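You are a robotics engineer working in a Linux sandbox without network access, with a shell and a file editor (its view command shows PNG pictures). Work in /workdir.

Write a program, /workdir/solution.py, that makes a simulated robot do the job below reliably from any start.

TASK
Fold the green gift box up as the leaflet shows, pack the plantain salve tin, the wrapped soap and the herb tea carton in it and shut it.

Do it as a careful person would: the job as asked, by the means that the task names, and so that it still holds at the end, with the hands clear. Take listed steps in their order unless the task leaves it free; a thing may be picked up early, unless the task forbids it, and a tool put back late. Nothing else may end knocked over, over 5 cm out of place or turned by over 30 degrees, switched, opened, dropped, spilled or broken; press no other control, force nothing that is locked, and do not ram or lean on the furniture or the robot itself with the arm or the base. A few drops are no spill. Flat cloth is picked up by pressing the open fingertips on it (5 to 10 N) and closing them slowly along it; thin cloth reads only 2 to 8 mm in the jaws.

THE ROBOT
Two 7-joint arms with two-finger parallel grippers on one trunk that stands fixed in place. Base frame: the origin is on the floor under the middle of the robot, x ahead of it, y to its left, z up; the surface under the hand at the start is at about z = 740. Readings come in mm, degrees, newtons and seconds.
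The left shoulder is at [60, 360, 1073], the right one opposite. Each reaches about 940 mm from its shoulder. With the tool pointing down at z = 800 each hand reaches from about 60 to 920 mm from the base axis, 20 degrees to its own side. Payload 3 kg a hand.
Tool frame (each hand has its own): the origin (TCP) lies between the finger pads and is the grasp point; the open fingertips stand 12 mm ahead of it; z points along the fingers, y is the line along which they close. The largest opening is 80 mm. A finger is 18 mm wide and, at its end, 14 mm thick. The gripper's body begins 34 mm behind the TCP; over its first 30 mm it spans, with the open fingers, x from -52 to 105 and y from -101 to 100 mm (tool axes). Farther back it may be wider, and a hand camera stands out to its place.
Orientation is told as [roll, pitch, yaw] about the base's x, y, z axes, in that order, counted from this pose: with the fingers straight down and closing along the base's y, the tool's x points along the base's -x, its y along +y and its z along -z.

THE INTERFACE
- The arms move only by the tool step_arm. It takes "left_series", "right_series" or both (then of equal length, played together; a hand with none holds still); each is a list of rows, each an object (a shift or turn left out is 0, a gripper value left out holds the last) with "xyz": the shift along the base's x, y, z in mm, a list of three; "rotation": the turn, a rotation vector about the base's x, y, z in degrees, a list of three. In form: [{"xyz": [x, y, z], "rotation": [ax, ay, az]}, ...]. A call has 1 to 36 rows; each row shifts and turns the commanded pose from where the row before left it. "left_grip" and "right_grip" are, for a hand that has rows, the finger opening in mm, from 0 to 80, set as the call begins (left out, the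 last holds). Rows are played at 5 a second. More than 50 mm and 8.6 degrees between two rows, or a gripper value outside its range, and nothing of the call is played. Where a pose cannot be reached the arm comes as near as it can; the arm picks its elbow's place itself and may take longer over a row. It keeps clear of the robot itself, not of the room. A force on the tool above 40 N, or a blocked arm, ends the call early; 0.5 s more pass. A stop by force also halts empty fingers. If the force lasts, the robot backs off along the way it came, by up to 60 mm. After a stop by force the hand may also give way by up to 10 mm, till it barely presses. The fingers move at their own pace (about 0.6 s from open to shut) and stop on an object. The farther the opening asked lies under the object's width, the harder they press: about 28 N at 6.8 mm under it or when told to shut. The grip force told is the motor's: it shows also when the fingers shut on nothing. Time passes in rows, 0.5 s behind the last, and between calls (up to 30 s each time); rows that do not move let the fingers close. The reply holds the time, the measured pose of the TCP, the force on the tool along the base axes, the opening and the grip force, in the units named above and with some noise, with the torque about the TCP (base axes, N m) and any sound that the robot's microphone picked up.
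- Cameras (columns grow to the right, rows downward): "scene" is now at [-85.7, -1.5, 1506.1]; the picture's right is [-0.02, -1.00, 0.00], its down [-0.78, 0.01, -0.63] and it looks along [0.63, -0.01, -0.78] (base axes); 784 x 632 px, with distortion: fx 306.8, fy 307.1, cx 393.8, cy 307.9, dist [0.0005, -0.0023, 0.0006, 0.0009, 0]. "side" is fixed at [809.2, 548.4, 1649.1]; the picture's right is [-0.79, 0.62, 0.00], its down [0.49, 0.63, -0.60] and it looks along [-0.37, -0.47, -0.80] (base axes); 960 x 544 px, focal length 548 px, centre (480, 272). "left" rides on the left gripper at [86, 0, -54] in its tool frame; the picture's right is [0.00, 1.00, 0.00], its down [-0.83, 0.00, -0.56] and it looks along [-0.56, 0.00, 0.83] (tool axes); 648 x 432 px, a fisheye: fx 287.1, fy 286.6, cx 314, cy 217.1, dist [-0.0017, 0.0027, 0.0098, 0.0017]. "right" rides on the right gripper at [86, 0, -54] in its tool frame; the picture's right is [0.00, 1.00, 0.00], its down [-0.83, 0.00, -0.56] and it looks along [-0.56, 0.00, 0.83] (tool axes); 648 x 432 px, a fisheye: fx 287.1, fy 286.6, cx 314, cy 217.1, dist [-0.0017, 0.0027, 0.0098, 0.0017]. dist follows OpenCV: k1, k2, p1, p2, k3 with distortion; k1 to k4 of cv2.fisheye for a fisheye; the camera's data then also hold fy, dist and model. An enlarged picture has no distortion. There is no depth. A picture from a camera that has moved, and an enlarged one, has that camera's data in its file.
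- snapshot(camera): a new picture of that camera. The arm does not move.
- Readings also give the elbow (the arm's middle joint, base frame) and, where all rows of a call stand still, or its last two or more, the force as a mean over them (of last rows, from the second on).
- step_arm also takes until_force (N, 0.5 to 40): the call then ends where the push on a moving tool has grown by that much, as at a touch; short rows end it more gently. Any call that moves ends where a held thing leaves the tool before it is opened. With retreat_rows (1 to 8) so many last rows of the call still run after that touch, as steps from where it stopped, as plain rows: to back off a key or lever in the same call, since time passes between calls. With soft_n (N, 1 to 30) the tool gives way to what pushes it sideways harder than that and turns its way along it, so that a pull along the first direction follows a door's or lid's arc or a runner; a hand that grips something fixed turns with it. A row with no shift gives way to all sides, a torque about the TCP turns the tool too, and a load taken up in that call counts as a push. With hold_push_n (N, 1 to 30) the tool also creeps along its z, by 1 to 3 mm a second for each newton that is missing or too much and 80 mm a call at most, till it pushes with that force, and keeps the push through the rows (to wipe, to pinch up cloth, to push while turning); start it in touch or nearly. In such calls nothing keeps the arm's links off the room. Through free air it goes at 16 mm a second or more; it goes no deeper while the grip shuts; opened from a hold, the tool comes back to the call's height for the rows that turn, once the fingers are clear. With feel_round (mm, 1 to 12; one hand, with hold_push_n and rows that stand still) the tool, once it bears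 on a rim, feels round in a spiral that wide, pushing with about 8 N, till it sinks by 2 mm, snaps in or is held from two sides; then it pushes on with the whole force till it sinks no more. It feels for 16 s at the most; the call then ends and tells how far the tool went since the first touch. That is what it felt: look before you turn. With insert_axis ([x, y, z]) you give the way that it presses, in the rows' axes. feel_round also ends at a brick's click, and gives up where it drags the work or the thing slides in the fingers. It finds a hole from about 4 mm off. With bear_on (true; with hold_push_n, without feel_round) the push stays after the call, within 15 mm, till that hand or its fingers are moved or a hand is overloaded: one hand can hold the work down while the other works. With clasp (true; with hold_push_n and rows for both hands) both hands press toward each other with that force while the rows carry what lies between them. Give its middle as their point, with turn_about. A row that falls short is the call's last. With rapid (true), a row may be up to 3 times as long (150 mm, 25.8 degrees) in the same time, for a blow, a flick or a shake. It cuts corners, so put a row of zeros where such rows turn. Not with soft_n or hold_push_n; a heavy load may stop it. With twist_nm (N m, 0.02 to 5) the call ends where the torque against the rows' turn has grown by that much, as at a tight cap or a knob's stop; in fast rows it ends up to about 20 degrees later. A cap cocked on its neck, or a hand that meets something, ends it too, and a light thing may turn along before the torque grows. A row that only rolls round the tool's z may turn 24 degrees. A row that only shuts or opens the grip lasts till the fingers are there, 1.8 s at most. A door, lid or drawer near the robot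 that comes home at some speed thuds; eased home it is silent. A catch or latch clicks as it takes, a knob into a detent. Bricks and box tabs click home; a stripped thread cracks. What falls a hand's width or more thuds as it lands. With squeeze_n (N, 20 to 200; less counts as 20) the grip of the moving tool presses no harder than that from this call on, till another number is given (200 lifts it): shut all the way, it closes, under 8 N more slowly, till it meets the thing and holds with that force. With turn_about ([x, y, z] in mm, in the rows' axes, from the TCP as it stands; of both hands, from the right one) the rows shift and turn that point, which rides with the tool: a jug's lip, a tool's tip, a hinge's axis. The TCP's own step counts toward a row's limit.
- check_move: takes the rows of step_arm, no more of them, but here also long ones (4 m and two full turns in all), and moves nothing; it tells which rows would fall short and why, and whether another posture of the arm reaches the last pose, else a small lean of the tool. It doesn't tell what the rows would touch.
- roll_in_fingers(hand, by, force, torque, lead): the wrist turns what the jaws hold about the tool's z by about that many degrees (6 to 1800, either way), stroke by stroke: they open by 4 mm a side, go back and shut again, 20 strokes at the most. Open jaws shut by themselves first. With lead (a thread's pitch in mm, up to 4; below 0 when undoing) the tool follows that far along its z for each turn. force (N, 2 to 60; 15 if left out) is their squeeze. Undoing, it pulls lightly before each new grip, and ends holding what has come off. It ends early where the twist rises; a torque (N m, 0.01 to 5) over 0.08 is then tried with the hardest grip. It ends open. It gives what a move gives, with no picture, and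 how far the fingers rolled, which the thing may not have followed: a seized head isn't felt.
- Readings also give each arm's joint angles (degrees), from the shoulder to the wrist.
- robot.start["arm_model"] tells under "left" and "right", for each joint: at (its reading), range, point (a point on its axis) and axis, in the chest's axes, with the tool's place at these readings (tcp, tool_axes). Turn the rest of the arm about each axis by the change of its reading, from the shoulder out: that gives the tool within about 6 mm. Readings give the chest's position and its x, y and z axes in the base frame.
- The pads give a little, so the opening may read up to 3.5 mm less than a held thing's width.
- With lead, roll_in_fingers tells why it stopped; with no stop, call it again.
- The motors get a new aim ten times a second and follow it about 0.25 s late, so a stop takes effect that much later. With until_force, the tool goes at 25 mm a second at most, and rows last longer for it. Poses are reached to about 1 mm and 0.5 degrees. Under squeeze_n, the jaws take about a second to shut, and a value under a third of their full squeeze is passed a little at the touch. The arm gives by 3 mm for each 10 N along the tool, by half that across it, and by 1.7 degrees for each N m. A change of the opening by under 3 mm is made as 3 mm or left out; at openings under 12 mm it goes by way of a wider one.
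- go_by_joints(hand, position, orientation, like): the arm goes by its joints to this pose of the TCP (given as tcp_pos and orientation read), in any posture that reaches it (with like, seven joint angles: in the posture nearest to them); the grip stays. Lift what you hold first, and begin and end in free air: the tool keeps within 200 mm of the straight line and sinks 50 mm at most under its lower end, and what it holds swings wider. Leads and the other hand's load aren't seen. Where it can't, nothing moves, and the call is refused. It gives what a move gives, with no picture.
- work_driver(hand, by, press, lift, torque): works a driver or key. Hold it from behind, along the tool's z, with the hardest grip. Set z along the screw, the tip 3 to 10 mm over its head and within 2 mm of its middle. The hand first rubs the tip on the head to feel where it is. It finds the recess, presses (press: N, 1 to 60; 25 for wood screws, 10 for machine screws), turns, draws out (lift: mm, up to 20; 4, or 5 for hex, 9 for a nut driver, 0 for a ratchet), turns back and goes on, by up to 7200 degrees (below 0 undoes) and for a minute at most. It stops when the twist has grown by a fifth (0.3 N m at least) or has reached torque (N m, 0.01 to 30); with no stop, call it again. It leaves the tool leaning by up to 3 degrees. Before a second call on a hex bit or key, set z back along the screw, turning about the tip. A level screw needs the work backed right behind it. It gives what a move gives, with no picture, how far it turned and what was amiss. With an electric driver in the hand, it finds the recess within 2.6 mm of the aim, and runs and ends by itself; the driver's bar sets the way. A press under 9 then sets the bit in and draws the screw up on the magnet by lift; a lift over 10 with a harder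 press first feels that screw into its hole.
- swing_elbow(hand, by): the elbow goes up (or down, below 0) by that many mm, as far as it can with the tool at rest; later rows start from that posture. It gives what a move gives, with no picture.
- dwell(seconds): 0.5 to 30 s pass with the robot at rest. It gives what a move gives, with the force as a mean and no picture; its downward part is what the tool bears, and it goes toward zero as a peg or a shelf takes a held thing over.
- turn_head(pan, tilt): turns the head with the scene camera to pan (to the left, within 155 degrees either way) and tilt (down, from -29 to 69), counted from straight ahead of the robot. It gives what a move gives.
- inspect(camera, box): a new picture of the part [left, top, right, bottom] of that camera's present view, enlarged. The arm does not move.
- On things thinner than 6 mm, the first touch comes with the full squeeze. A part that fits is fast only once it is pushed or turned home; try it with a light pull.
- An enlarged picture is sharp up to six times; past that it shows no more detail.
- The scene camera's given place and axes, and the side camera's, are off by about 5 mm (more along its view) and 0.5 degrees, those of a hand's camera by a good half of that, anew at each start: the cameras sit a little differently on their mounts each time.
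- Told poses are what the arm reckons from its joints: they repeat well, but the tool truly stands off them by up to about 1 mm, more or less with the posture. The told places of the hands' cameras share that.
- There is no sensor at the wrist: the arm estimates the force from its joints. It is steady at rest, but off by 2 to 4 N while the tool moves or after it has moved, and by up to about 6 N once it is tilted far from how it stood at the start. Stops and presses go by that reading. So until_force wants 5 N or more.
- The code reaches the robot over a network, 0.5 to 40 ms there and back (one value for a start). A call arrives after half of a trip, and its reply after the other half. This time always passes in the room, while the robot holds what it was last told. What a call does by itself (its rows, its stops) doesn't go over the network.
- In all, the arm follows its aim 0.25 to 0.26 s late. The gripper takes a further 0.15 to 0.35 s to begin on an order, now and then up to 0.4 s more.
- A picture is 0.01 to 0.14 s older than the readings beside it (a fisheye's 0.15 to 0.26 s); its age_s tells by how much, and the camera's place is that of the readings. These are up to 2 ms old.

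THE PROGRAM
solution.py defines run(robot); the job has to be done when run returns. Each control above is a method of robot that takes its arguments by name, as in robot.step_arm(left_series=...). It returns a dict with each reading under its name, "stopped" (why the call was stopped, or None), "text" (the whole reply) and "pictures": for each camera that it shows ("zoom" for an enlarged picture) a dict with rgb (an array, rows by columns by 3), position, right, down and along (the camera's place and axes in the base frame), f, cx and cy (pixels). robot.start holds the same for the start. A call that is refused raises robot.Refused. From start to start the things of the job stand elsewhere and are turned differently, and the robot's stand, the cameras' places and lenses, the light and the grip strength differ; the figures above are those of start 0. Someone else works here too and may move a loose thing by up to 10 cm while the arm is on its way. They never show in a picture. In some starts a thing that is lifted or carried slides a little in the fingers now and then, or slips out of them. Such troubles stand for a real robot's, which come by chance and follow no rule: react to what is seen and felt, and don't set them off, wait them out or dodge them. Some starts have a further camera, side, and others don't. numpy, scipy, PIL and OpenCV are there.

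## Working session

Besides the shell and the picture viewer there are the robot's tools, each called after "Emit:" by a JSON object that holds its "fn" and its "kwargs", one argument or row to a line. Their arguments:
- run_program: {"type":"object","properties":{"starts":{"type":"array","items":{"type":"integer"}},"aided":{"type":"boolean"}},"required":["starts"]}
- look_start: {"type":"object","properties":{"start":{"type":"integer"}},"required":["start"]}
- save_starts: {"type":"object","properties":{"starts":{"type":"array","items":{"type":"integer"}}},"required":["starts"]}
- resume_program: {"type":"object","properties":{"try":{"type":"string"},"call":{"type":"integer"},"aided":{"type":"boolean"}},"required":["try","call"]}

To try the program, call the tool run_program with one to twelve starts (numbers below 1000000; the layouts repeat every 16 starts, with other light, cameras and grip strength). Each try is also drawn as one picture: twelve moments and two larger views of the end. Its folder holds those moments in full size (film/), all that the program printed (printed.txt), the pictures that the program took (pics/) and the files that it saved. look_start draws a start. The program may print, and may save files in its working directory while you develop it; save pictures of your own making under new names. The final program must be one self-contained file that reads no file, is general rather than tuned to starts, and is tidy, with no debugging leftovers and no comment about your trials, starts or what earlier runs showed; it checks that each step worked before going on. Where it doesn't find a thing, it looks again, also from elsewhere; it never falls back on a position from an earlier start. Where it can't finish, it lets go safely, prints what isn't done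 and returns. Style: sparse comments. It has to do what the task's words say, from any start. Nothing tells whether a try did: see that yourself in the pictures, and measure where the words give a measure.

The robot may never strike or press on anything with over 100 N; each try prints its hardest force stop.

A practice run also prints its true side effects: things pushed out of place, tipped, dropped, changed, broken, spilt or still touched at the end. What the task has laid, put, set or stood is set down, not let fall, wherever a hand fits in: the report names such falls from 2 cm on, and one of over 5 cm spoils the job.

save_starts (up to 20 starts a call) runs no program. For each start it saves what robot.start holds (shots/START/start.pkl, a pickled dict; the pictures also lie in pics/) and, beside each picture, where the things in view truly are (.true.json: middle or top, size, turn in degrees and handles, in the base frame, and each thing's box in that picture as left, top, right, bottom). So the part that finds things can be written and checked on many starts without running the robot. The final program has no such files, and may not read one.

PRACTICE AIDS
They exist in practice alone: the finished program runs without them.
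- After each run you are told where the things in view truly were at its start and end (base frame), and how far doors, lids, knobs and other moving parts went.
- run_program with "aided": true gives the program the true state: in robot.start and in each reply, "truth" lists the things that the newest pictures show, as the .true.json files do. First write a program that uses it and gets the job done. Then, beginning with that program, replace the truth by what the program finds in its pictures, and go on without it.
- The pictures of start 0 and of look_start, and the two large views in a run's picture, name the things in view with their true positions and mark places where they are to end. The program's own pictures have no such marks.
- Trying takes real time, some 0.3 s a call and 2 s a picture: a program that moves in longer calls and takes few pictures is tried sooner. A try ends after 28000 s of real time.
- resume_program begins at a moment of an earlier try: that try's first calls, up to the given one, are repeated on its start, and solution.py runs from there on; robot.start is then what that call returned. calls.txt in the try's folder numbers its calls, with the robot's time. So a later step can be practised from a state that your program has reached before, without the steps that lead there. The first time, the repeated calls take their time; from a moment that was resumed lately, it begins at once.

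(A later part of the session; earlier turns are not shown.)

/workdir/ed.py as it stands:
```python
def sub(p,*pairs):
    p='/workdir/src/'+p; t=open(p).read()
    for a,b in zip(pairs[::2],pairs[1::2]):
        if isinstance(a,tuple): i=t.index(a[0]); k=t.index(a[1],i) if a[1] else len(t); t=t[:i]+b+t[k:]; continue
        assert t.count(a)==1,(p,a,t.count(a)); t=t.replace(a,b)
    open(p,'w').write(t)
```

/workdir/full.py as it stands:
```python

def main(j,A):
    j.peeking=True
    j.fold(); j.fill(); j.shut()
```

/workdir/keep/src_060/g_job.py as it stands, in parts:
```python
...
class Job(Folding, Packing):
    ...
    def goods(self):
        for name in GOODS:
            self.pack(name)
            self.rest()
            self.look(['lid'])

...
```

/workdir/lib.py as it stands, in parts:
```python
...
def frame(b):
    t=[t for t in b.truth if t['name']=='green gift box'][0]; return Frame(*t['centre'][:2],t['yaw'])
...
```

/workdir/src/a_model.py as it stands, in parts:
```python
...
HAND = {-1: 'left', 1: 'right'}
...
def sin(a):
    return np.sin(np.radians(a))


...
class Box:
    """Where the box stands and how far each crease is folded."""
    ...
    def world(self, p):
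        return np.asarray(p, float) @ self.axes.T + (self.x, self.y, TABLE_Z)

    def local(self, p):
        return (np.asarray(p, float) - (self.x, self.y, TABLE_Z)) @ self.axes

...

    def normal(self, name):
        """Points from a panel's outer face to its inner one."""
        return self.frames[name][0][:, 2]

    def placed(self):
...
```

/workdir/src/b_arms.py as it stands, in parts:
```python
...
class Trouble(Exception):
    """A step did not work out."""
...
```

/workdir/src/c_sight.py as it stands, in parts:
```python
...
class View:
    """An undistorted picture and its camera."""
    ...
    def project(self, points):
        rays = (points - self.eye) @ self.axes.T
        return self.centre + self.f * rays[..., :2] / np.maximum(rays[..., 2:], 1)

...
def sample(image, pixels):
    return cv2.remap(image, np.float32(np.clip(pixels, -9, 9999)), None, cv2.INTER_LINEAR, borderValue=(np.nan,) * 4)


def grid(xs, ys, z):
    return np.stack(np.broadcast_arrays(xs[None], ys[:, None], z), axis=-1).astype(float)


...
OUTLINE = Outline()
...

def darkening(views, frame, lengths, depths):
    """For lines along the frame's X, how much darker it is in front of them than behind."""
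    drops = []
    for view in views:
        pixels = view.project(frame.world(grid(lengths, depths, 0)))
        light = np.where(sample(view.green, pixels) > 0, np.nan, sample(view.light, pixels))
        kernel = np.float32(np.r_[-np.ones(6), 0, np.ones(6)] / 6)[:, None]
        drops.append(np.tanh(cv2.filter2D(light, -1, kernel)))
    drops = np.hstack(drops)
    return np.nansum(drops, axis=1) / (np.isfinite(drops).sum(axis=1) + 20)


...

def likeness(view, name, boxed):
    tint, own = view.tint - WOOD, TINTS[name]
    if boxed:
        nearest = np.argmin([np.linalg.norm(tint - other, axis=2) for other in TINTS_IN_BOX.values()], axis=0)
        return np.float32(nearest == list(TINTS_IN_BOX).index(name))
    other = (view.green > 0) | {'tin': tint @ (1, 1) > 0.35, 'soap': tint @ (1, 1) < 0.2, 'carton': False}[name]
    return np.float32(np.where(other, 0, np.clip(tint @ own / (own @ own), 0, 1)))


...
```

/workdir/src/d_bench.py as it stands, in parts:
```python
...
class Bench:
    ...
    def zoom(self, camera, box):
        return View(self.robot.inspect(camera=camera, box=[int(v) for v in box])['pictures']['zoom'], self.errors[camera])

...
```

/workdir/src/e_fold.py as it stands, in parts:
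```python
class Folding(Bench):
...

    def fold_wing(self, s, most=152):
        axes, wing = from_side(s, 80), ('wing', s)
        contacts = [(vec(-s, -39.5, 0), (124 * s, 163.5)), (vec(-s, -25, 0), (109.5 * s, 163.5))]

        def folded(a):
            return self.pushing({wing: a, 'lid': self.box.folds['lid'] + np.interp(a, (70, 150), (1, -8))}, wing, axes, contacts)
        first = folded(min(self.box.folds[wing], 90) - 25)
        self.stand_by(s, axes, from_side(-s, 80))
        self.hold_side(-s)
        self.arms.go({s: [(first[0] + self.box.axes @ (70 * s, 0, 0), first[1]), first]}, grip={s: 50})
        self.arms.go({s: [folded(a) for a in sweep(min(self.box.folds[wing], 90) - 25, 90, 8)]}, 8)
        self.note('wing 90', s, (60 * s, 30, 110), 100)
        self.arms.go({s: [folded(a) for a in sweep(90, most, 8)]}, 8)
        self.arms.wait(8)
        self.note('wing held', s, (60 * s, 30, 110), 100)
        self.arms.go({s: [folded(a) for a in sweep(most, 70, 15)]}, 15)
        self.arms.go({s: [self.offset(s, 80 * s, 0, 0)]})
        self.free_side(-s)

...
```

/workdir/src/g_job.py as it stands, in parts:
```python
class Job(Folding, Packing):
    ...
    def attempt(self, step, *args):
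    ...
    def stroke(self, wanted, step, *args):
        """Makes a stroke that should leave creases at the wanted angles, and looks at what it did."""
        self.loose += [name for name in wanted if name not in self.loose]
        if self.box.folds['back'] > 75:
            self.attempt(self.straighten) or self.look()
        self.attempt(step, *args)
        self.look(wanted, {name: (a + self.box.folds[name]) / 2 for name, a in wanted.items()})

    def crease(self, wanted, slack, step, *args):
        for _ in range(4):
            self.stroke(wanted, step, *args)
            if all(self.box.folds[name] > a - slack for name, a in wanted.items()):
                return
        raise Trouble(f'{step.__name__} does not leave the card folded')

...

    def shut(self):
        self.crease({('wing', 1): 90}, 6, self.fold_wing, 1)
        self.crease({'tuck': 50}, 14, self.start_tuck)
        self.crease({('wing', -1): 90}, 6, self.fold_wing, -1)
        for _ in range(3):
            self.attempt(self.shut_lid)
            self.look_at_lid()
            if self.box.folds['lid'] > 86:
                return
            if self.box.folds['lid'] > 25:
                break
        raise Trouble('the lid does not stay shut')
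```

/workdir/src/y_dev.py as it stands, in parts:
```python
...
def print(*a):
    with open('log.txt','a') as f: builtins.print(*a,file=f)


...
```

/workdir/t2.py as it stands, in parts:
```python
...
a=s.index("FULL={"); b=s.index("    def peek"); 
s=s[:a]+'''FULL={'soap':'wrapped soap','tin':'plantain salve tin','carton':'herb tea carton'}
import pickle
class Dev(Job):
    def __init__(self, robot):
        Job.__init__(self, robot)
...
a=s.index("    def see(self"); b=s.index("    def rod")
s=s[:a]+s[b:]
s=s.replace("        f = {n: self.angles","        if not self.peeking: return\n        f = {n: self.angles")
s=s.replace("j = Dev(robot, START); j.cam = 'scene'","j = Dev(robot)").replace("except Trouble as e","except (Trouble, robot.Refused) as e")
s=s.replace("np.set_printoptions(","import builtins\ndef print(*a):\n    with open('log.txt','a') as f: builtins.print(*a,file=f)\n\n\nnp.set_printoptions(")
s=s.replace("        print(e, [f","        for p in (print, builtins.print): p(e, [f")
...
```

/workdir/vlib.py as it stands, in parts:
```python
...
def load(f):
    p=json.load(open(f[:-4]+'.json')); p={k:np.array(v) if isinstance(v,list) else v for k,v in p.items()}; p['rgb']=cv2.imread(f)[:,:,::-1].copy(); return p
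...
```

```bash
cd /workdir && cat vlib.py; cat > t5.py <<'E'
import sys,glob,os,time
from vlib import *
from multiprocessing import Pool
def contrast(view, frame, lengths, depths):
    pixels = view.project(frame.world(grid(lengths, depths, 0)))
    light = np.where(sample(view.green, pixels) > 0, np.nan, sample(view.light, pixels))
    steps = np.tanh(abs(cv2.filter2D(light, -1, np.float32(np.r_[-np.ones(6), 0, np.ones(6)] / 6)[:, None])))
    return np.nansum(steps, axis=1) / (np.isfinite(steps).sum(axis=1) + 20)
def one(r):
    d=pickle.load(open(sorted(glob.glob(r+'/look*.pkl'))[0],'rb')); z=sorted(glob.glob(r+'/pics/*zoom.png'))
    n=d['n']; vs=[View(load(z[n-3]),d['errors']['left']),View(load(z[n-2]),d['errors']['right'])]
    depths=np.arange(200,640,1.5); yaws=np.arange(-108,-72,.5)
    S=np.array([[contrast(v,Box(0,0,y),np.arange(-350,300,5.),depths) for y in yaws] for v in vs])
    M=S.min(0); out=[]
    b=Box(*d['box']); e=Box(*d['edge']); near=e.local(b.world(np.c_[OUTLINE.flat,0*OUTLINE.panel]))[:,1].min()
    for _ in range(3):
        i,j=np.unravel_index(M.argmax(),M.shape); out.append(f'{depths[j]/-sin(yaws[i]):.0f},{yaws[i]} {S[0,i,j]:.2f}/{S[1,i,j]:.2f}'); M=M.copy(); M[:,max(0,j-16):j+16]=0
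    return f"{r[5:]} {d['edge'][0]:.0f},{d['edge'][2]} near{near:.0f} eye{vs[0].eye[0]:.0f} | "+' | '.join(out)
if __name__=='__main__':
    for r in Pool(6).map(one,sorted(sum((glob.glob(f'runs/{a}*') for a in sys.argv[1:]),[]))): print(r)
E
python3 t5.py 067 077 061_start3
```

```text
import cv2,numpy as np,json,pickle
def truth(i):
    T={}
    for cam in ('left','right','scene','side'):
        try: d=json.load(open(f'/workdir/shots/{i}/pics/000_{cam}.true.json'))
        except: continue
        T.update({x['name']:x for x in (d if isinstance(d,list) else d.get('things',d))})
    return T
def pinhole(p):
    p=dict(p)
    if 'dist' in p:
        K=np.array([[p['f'],0,p['cx']],[0,p['fy'],p['cy']],[0,0,1]]); N=K.copy(); N[1,1]=p['f']
        p['rgb']=cv2.fisheye.undistortImage(p['rgb'],K,np.array(p['dist']),Knew=N) if p['model']=='fisheye' else cv2.undistort(p['rgb'],K,np.array(p['dist']),None,N)
    return p
def pics(i): return {k:pinhole(p) for k,p in pickle.load(open(f'/workdir/shots/{i}/start.pkl','rb'))['pictures'].items()}
def load(f):
    p=json.load(open(f[:-4]+'.json')); p={k:np.array(v) if isinstance(v,list) else v for k,v in p.items()}; p['rgb']=cv2.imread(f)[:,:,::-1].copy(); return p
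for _f in ('a_model','b_arms','c_sight'): exec(compile(open(f'/workdir/src/{_f}.py').read(),f'/workdir/src/{_f}.py','exec'))
np.set_printoptions(precision=1,suppress=True,linewidth=200)
FULL={'soap':'wrapped soap','tin':'plantain salve tin','carton':'herb tea carton'}
061_start3 436,-90.5 near-5 eye611 | 434,-90.5 0.57/0.56 | 244,-90.0 0.35/0.32 | 467,-81.0 0.19/0.19
067_start0 344,-89.5 near4 eye580 | 344,-89.5 0.51/0.44 | 238,-89.5 0.34/0.24 | 399,-105.5 0.19/0.17
067_start1 358,-94.0 near62 eye584 | 358,-94.0 0.48/0.47 | 240,-90.0 0.24/0.21 | 298,-90.5 0.14/0.14
067_start11 336,-93.5 near-108 eye432 | 211,-89.5 0.43/0.37 | 334,-93.5 0.36/0.36 | 246,-106.5 0.17/0.16
067_start2 350,-87.5 near19 eye527 | 350,-87.0 0.61/0.54 | 232,-88.0 0.28/0.30 | 375,-94.5 0.17/0.15
067_start4 358,-96.5 near-40 eye516 | 357,-97.0 0.41/0.47 | 227,-90.0 0.46/0.36 | 379,-90.5 0.21/0.20
067_start5 346,-86.0 near15 eye526 | 346,-86.0 0.41/0.40 | 229,-89.0 0.35/0.35 | 325,-77.0 0.18/0.18
077_start10 379,-88.5 near25 eye617 | 379,-88.5 0.40/0.42 | 245,-89.5 0.37/0.34 | 353,-92.0 0.19/0.18
077_start12 441,-86.0 near9 eye623 | 441,-86.0 0.64/0.47 | 245,-89.5 0.26/0.24 | 359,-94.5 0.19/0.18
077_start13 232,-89.5 near108 eye543 | 363,-96.5 0.29/0.44 | 230,-89.5 0.51/0.27 | 385,-90.5 0.27/0.19
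077_start14 353,-94.5 near71 eye586 | 353,-94.5 0.48/0.42 | 238,-89.5 0.42/0.19 | 326,-87.0 0.15/0.20
077_start6 424,-89.0 near-11 eye595 | 424,-89.0 0.39/0.52 | 242,-90.0 0.46/0.20 | 275,-98.0 0.16/0.17
077_start7 447,-94.5 near23 eye621 | 449,-94.5 0.34/0.46 | 245,-90.5 0.26/0.25 | 419,-85.5 0.15/0.15
077_start8 428,-92.0 near30 eye625 | 428,-92.0 0.47/0.45 | 245,-89.5 0.49/0.27 | 405,-80.5 0.17/0.17
077_start9 454,-86.5 near-36 eye624 | 454,-86.5 0.53/0.42 | 248,-89.5 0.31/0.28 | 359,-90.5 0.15/0.15
```

```bash
cd /workdir && cat > t6.py <<'E'
import sys,glob,os,time
from vlib import *
from t5 import contrast
ims=[]
for r in sorted(sum((glob.glob(f'runs/{a}*') for a in sys.argv[1:]),[])):
    d=pickle.load(open(sorted(glob.glob(r+'/look*.pkl'))[0],'rb')); z=sorted(glob.glob(r+'/pics/*zoom.png'))
    n=d['n']; p=load(z[n-1]); v=View(p,d['errors']['scene']); e=Box(*d['edge'])
    depths = np.arange(-750, -200, 3.0); F=Box(e.x, e.y, e.yaw + 90); out=[]
    for S in (darkening([v],F,np.arange(20,280,4.),depths),contrast(v,F,np.arange(20,280,4.),depths)):
        for _ in range(3):
            j=S.argmax(); out.append(f'{-depths[j]:.0f}:{S[j]:.2f}'); S[max(0,j-10):j+10]=-1
        out.append('|')
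    print(r[5:],d['right_end'],*out)
    im=sample(np.float32(p['rgb']),v.project(e.world(grid(np.arange(200,760,1.5),np.arange(380,-20,-1.5),0))))
    im=np.uint8(np.nan_to_num(im))[:,:,::-1].copy(); x=int((d['right_end']-200)/1.5); cv2.line(im,(x,0),(x,40),(0,0,255),1); ims.append(im)
ims+=[0*ims[0]]*(-len(ims)%5)
cv2.imwrite('v/a.png',np.vstack([np.hstack(ims[i:i+5]) for i in range(0,len(ims),5)]))
E
python3 t6.py 067 077 061_start3
```

```text
061_start3 501.0 501:0.39 432:0.13 402:0.09 | 501:0.39 684:0.17 438:0.16 |
067_start0 432.0 432:0.36 726:0.14 378:0.09 | 432:0.36 396:0.18 723:0.17 |
067_start1 507.0 507:0.17 234:0.04 297:0.03 | 507:0.18 735:0.10 657:0.08 |
067_start11 516.0 516:0.26 270:0.22 549:0.05 | 516:0.28 270:0.22 315:0.13 |
067_start2 336.0 336:0.51 666:0.15 297:0.12 | 336:0.51 735:0.22 666:0.16 |
067_start4 543.0 543:0.24 321:0.04 582:0.02 | 543:0.24 708:0.04 318:0.04 |
067_start5 447.0 447:0.37 483:0.05 294:0.03 | 447:0.37 486:0.06 294:0.04 |
077_start10 387.0 387:0.35 462:0.06 420:0.06 | 387:0.37 732:0.12 246:0.10 |
077_start12 393.0 393:0.30 465:0.07 336:0.06 | 393:0.30 468:0.07 426:0.07 |
077_start13 498.0 498:0.25 267:0.14 327:0.09 | 498:0.27 267:0.15 327:0.12 |
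077_start14 522.0 522:0.35 231:0.09 555:0.06 | 522:0.35 231:0.09 558:0.06 |
077_start6 489.0 489:0.35 522:0.05 258:0.04 | 489:0.35 522:0.06 555:0.05 |
077_start7 447.0 447:0.28 375:0.08 528:0.07 | 447:0.28 372:0.08 480:0.08 |
077_start8 465.0 465:0.23 522:0.06 333:0.06 | 465:0.25 522:0.07 333:0.06 |
077_start9 336.0 336:0.38 738:0.06 441:0.05 | 336:0.38 372:0.11 735:0.09 |
```

View /workdir/v/a.png

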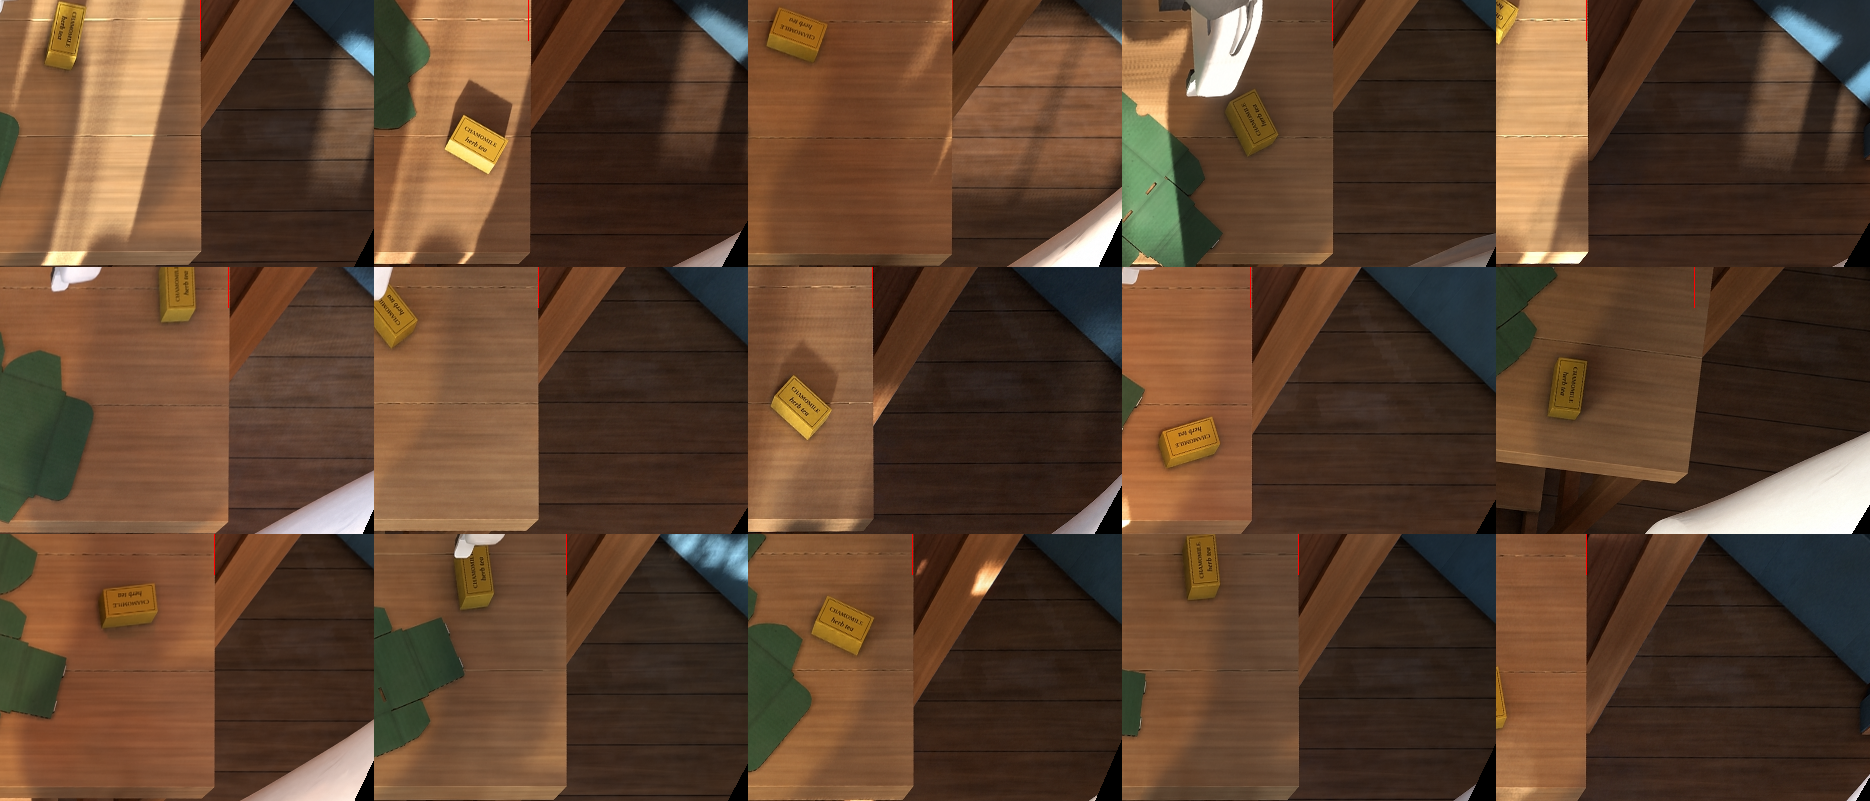

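```bash
cd /workdir && cat > t7.py <<'E'
import sys,glob,os,time
from vlib import *
from multiprocessing import Pool
K=int(sys.argv[1]); G=float(sys.argv[2]); W=float(sys.argv[3])
def contrast(view, frame, lengths, depths):
    pixels = view.project(frame.world(grid(lengths, depths, 0)))
    colour = np.where(sample(view.green, pixels)[..., None] > 0, np.nan, sample(np.dstack([view.light, W * view.tint]), pixels))
    colour = cv2.blur(colour,(1,1))
    k=np.float32(np.r_[np.ones(K)*.3,-np.ones(K), 0, np.ones(K),-np.ones(K)*.3] / K)[:, None]
    steps = np.tanh(G*np.linalg.norm(cv2.filter2D(colour, -1, k),axis=2))**2
    return np.nansum(steps, axis=1) / (np.isfinite(steps).sum(axis=1) + 20)
def one(r):
    d=pickle.load(open(sorted(glob.glob(r+'/look*.pkl'))[0],'rb')); z=sorted(glob.glob(r+'/pics/*zoom.png'))
    n=d['n']; vs=[View(load(z[n-3]),d['errors']['left']),View(load(z[n-2]),d['errors']['right'])]
    depths=np.arange(270,640,1.5); yaws=np.arange(-108,-72,.5)
    S=np.array([[contrast(v,Box(0,0,y),np.arange(-350,300,5.),depths) for y in yaws] for v in vs])
    M=np.sqrt(S.prod(0)); out=[]
    for k in range(2):
        i,j=np.unravel_index(M.argmax(),M.shape); out.append(f'{depths[j]/-sin(yaws[i]):.1f},{yaws[i]} {M[i,j]:.2f}'); M=M.copy(); M[:,max(0,j-16):j+16]=0
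        if not k: e=Box(depths[j]/-sin(yaws[i]),0,yaws[i])
    v=View(load(z[n-1]),d['errors']['scene']); depths = np.arange(-750, -200, 1.5); F=Box(e.x, e.y, e.yaw + 90)
    S=contrast(v,F,np.arange(10,280,2.),depths)
    for _ in range(2):
        j=S.argmax(); out.append(f'{-depths[j]:.0f}:{S[j]:.2f}'); S[max(0,j-10):j+10]=-1
    return f"{r[5:]} {d['edge'][0]:.1f},{d['edge'][2]} {d['right_end']} | "+' | '.join(out)
if __name__=='__main__':
    for r in Pool(6).map(one,sorted(sum((glob.glob(f'runs/{a}*') for a in sys.argv[4:]),[]))): print(r)
E
python3 t7.py 3 4 1.5 067 077 061_start3
```

```text
061_start3 435.5,-90.5 501.0 | 418.3,-94.5 0.37 | 403.5,-104.0 0.19 | 492:0.36 | 402:0.08
067_start0 344.0,-89.5 432.0 | 586.9,-98.5 0.15 | 358.7,-104.0 0.14 | 417:0.32 | 402:0.32
067_start1 358.4,-94.0 507.0 | 354.9,-98.5 0.25 | 536.8,-94.0 0.20 | 500:0.20 | 484:0.09
067_start11 335.6,-93.5 516.0 | 484.9,-104.5 0.16 | 456.1,-105.5 0.14 | 348:0.26 | 369:0.23
067_start2 350.3,-87.5 336.0 | 351.2,-88.0 0.56 | 326.7,-95.0 0.23 | 336:0.78 | 352:0.12
067_start4 358.3,-96.5 543.0 | 522.1,-108.0 0.16 | 492.1,-108.0 0.15 | 526:0.13 | 466:0.12
067_start5 346.3,-86.0 447.0 | 351.0,-90.0 0.19 | 277.2,-100.0 0.17 | 438:0.36 | 454:0.04
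077_start10 378.6,-88.5 387.0 | 552.1,-89.0 0.24 | 372.2,-97.5 0.22 | 381:0.76 | 408:0.18
077_start12 441.1,-86.0 393.0 | 581.2,-96.5 0.19 | 643.9,-99.0 0.18 | 387:0.28 | 366:0.18
077_start13 231.5,-89.5 498.0 | 332.3,-105.0 0.22 | 310.7,-108.0 0.15 | 294:0.35 | 468:0.22
077_start14 352.6,-94.5 522.0 | 623.0,-108.0 0.17 | 634.0,-103.5 0.13 | 549:0.25 | 525:0.16
077_start6 423.6,-89.0 489.0 | 638.3,-101.5 0.21 | 624.2,-106.0 0.12 | 484:0.25 | 346:0.20
077_start7 447.4,-94.5 447.0 | 635.3,-101.5 0.21 | 408.9,-107.5 0.17 | 454:0.25 | 480:0.20
077_start8 428.3,-92.0 465.0 | 440.8,-98.0 0.17 | 388.1,-101.0 0.16 | 458:0.23 | 442:0.10
077_start9 454.3,-86.5 336.0 | 457.1,-86.0 0.46 | 430.6,-91.0 0.25 | 336:0.61 | 747:0.23
```

```bash
cd /workdir && sed -i '/cv2.blur/d' t7.py && python3 t7.py 3 4 1.5 067 077 061_start3
```

```text
061_start3 435.5,-90.5 501.0 | 435.0,-90.5 0.74 | 331.5,-90.5 0.22 | 501:0.70 | 747:0.07
067_start0 344.0,-89.5 432.0 | 345.0,-89.5 0.63 | 645.8,-80.0 0.23 | 435:0.66 | 398:0.16
067_start1 358.4,-94.0 507.0 | 357.9,-94.0 0.62 | 300.0,-91.0 0.24 | 506:0.49 | 746:0.05
067_start11 335.6,-93.5 516.0 | 335.1,-93.5 0.58 | 512.5,-93.5 0.23 | 516:0.61 | 268:0.34
067_start2 350.3,-87.5 336.0 | 350.0,-87.0 0.74 | 275.1,-83.0 0.23 | 339:0.81 | 746:0.14
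067_start4 358.3,-96.5 543.0 | 357.8,-96.5 0.64 | 536.5,-97.0 0.26 | 543:0.53 | 202:0.14
067_start5 346.3,-86.0 447.0 | 347.3,-86.0 0.59 | 389.6,-108.0 0.21 | 446:0.73 | 747:0.06
077_start10 378.6,-88.5 387.0 | 378.2,-88.0 0.59 | 552.1,-89.0 0.27 | 388:0.71 | 405:0.14
077_start12 441.1,-86.0 393.0 | 440.6,-86.0 0.73 | 616.1,-86.5 0.27 | 394:0.61 | 256:0.12
077_start13 231.5,-89.5 498.0 | 360.8,-96.5 0.52 | 382.6,-91.0 0.28 | 489:0.67 | 320:0.28
077_start14 352.6,-94.5 522.0 | 352.1,-94.5 0.60 | 531.1,-94.5 0.25 | 522:0.60 | 350:0.13
077_start6 423.6,-89.0 489.0 | 423.1,-89.0 0.65 | 467.4,-73.0 0.22 | 489:0.66 | 328:0.05
077_start7 447.4,-94.5 447.0 | 448.4,-94.5 0.65 | 642.3,-98.0 0.22 | 447:0.66 | 464:0.13
077_start8 428.3,-92.0 465.0 | 427.8,-92.0 0.64 | 476.0,-80.5 0.20 | 465:0.62 | 482:0.05
077_start9 454.3,-86.5 336.0 | 453.8,-86.5 0.67 | 357.1,-91.0 0.22 | 334:0.63 | 747:0.23
```

```bash
cd /workdir && python3 - <<'E'
from ed import sub
sub('c_sight.py',('def darkening(','def likeness('),'''def line_strength(view, frame, lengths, depths):
    """For lines on the table along the frame's X, over how much of their length the colour changes sharply."""
    pixels = view.project(frame.world(grid(lengths, depths, 0)))
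    colour = np.where(sample(view.green, pixels)[..., None] > 0, np.nan, sample(np.dstack([view.light, 1.5 * view.tint]), pixels))
    kernel = np.float32(np.repeat((0.4, -1.33, 0, 1.33, -0.4), (3, 3, 1, 3, 3)))[:, None]
    steps = np.tanh(np.linalg.norm(cv2.filter2D(colour, -1, kernel), axis=2)) ** 2
    return np.nansum(steps, axis=1) / (np.isfinite(steps).sum(axis=1) + 20)


def find_front_edge(views):
    """A frame on the table's front edge, straight ahead of the robot, with Y into the table."""
    lengths, depths = np.arange(-350, 300, 5.0), np.arange(280, 640, 1.5)  # nearer than that, the robot's own trunk shows
    scores = {yaw: np.prod([line_strength(view, Box(0, 0, yaw), lengths, depths) for view in views], axis=0) ** (1 / len(views))
              for yaw in np.arange(-108, -72, 0.5)}
    yaw = max(scores, key=lambda yaw: scores[yaw].max())
    if scores[yaw].max() < 0.33:
        raise Trouble("the table's edge is not to be seen")
    return Box(depths[scores[yaw].argmax()] / -sin(yaw), 0, yaw)


def find_right_end(view, edge):
    depths = np.arange(-750, -200, 1.5)
    scores = line_strength(view, Box(edge.x, edge.y, edge.yaw + 90), np.arange(10, 280, 2.0), depths)
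    return -depths[scores.argmax()] if scores.max() > 0.25 else 750


''')
sub('g_job.py',('    def shut(self):','        for _ in range(3):\n            self.attempt(self.shut_lid)'),'''    def wing(self, s):
        """A wing has to stand just past square: short of it, it lands on the side wall, and far past it on the goods."""
        most = 152
        for _ in range(6):
            self.stroke({('wing', s): 90}, self.fold_wing, s, most)
            missing = 92.3 - self.box.folds['wing', s]
            if missing < 2:
                return
            if missing < 15:
                most = min(170, most + missing / 0.6)
        raise Trouble(f'the {HAND[s]} wing of the lid does not stay folded')

    def shut(self):
        self.wing(1)
        self.crease({'tuck': 50}, 14, self.start_tuck)
        self.wing(-1)
''')
sub('e_fold.py','def fold_wing(self, s, most=152)','def fold_wing(self, s, most)')
sub('a_model.py','''+ shift


    def normal''','''+ shift

    def normal''')
E
./dev.sh full.py; cat dry.py | head -40
```

```text
"""dry run of solution.py on offline IK"""
import sys,pickle,runpy,traceback,numpy as np
from scipy.spatial.transform import Rotation as Ro
from kin import ARM
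D=np.diag([-1.,1,-1])
class Fake:
    Refused=RuntimeError
    def __init__(s,n=15,ik=True):
        s.start=pickle.load(open(f'/workdir/shots/{n}/start.pkl','rb')); s.r=dict(s.start); s.ik=ik; s.seen=set(); s.t=0
        s.q={h:np.array(s.r[h+'_joint angles']) for h in ARM}
        s.P={h:[np.array(s.r[h+'_tcp_pos']),Ro.from_euler('xyz',s.r[h+'_orientation'],degrees=True).as_matrix()@D] for h in ARM}
    def out(s):
        for h,(p,R) in s.P.items():
            s.r[h+'_tcp_pos']=p; s.r[h+'_orientation']=Ro.from_matrix(R@D).as_euler('xyz',degrees=True); s.r[h+'_joint angles']=s.q[h]
        s.r.update(text='',stopped=None,time_s=s.t); return dict(s.r)
    def step_arm(s,**k):
        for h in ARM:
            if h+'_grip' in k: s.r[h+'_grip_width']=max(3,k[h+'_grip'])
            for row in k.get(h+'_series',[]):
                assert np.linalg.norm(row['xyz'])<=50 and np.linalg.norm(row['rotation'])<=8.6,row
                s.P[h]=[s.P[h][0]+row['xyz'],Ro.from_rotvec(row['rotation'],degrees=True).as_matrix()@s.P[h][1]]
                s.touch(h,row['xyz'])
                if s.ik:
                    q0=s.q[h]; s.q[h],e=ARM[h].ik(*s.P[h],q0,it=25)
                    w=tuple(f'{f.name}:{f.lineno}' for f in traceback.extract_stack() if 'solution' in f.filename and f.name not in('move','go','play'))
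                    if (e>1 or abs(s.q[h]-q0).max()>35) and (h,w) not in s.seen: s.seen.add((h,w)); print('IK',h,w[-3:],round(e),'jump',round(abs(s.q[h]-q0).max()),s.P[h][0].round(),s.q[h].round())
        s.t+=.5+.2*max(len(k.get(h+'_series',[])) for h in ARM); return s.out()
    job=None; touching={}
    def touch(s,h,d):
        j=s.job
        if j is None or j.box.folds['back']<45: return
        O=m['OUTLINE']; names=list(m['PANELS']); k=O.cut&np.isin(O.panel,[names.index(n) for n in names if n in('lid','tuck') or n[0]=='wing'])
        W=j.box.carry(O.panel[k],np.c_[O.flat[k],0*O.flat[k,0]]); p,R=s.P[h]; T=(W-p)@R
        B={'body':((-22,22),(-101,101),(-100,-34)),'cam':((76,113),(-21,21),(-85,-47)),'black':((-52,-29),(-21,21),(-82,-40))}
        hit={n:np.all([(T[:,i]>b[i][0])&(T[:,i]<b[i][1]) for i in range(3)],0) for n,b in B.items()}
        hit['link']=(np.hypot(T[:,0],T[:,1])<56)&(T[:,2]<-98)&(T[:,2]>-300)
        hit={n:v for n,v in hit.items() if v.any()}
        if hit and not s.touching.get(h):
            w=[f'{f.name}:{f.lineno}' for f in traceback.extract_stack() if 'solution' in f.filename and f.name not in('move','go','play')]
            print('edge hit',h,w[-2:],{n:j.box.local(W[v]).mean(0).round().tolist() for n,v in hit.items()},'tip',j.box.local(p+12*R[:,2]).round(),'d',(d@j.box.axes).round())
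```

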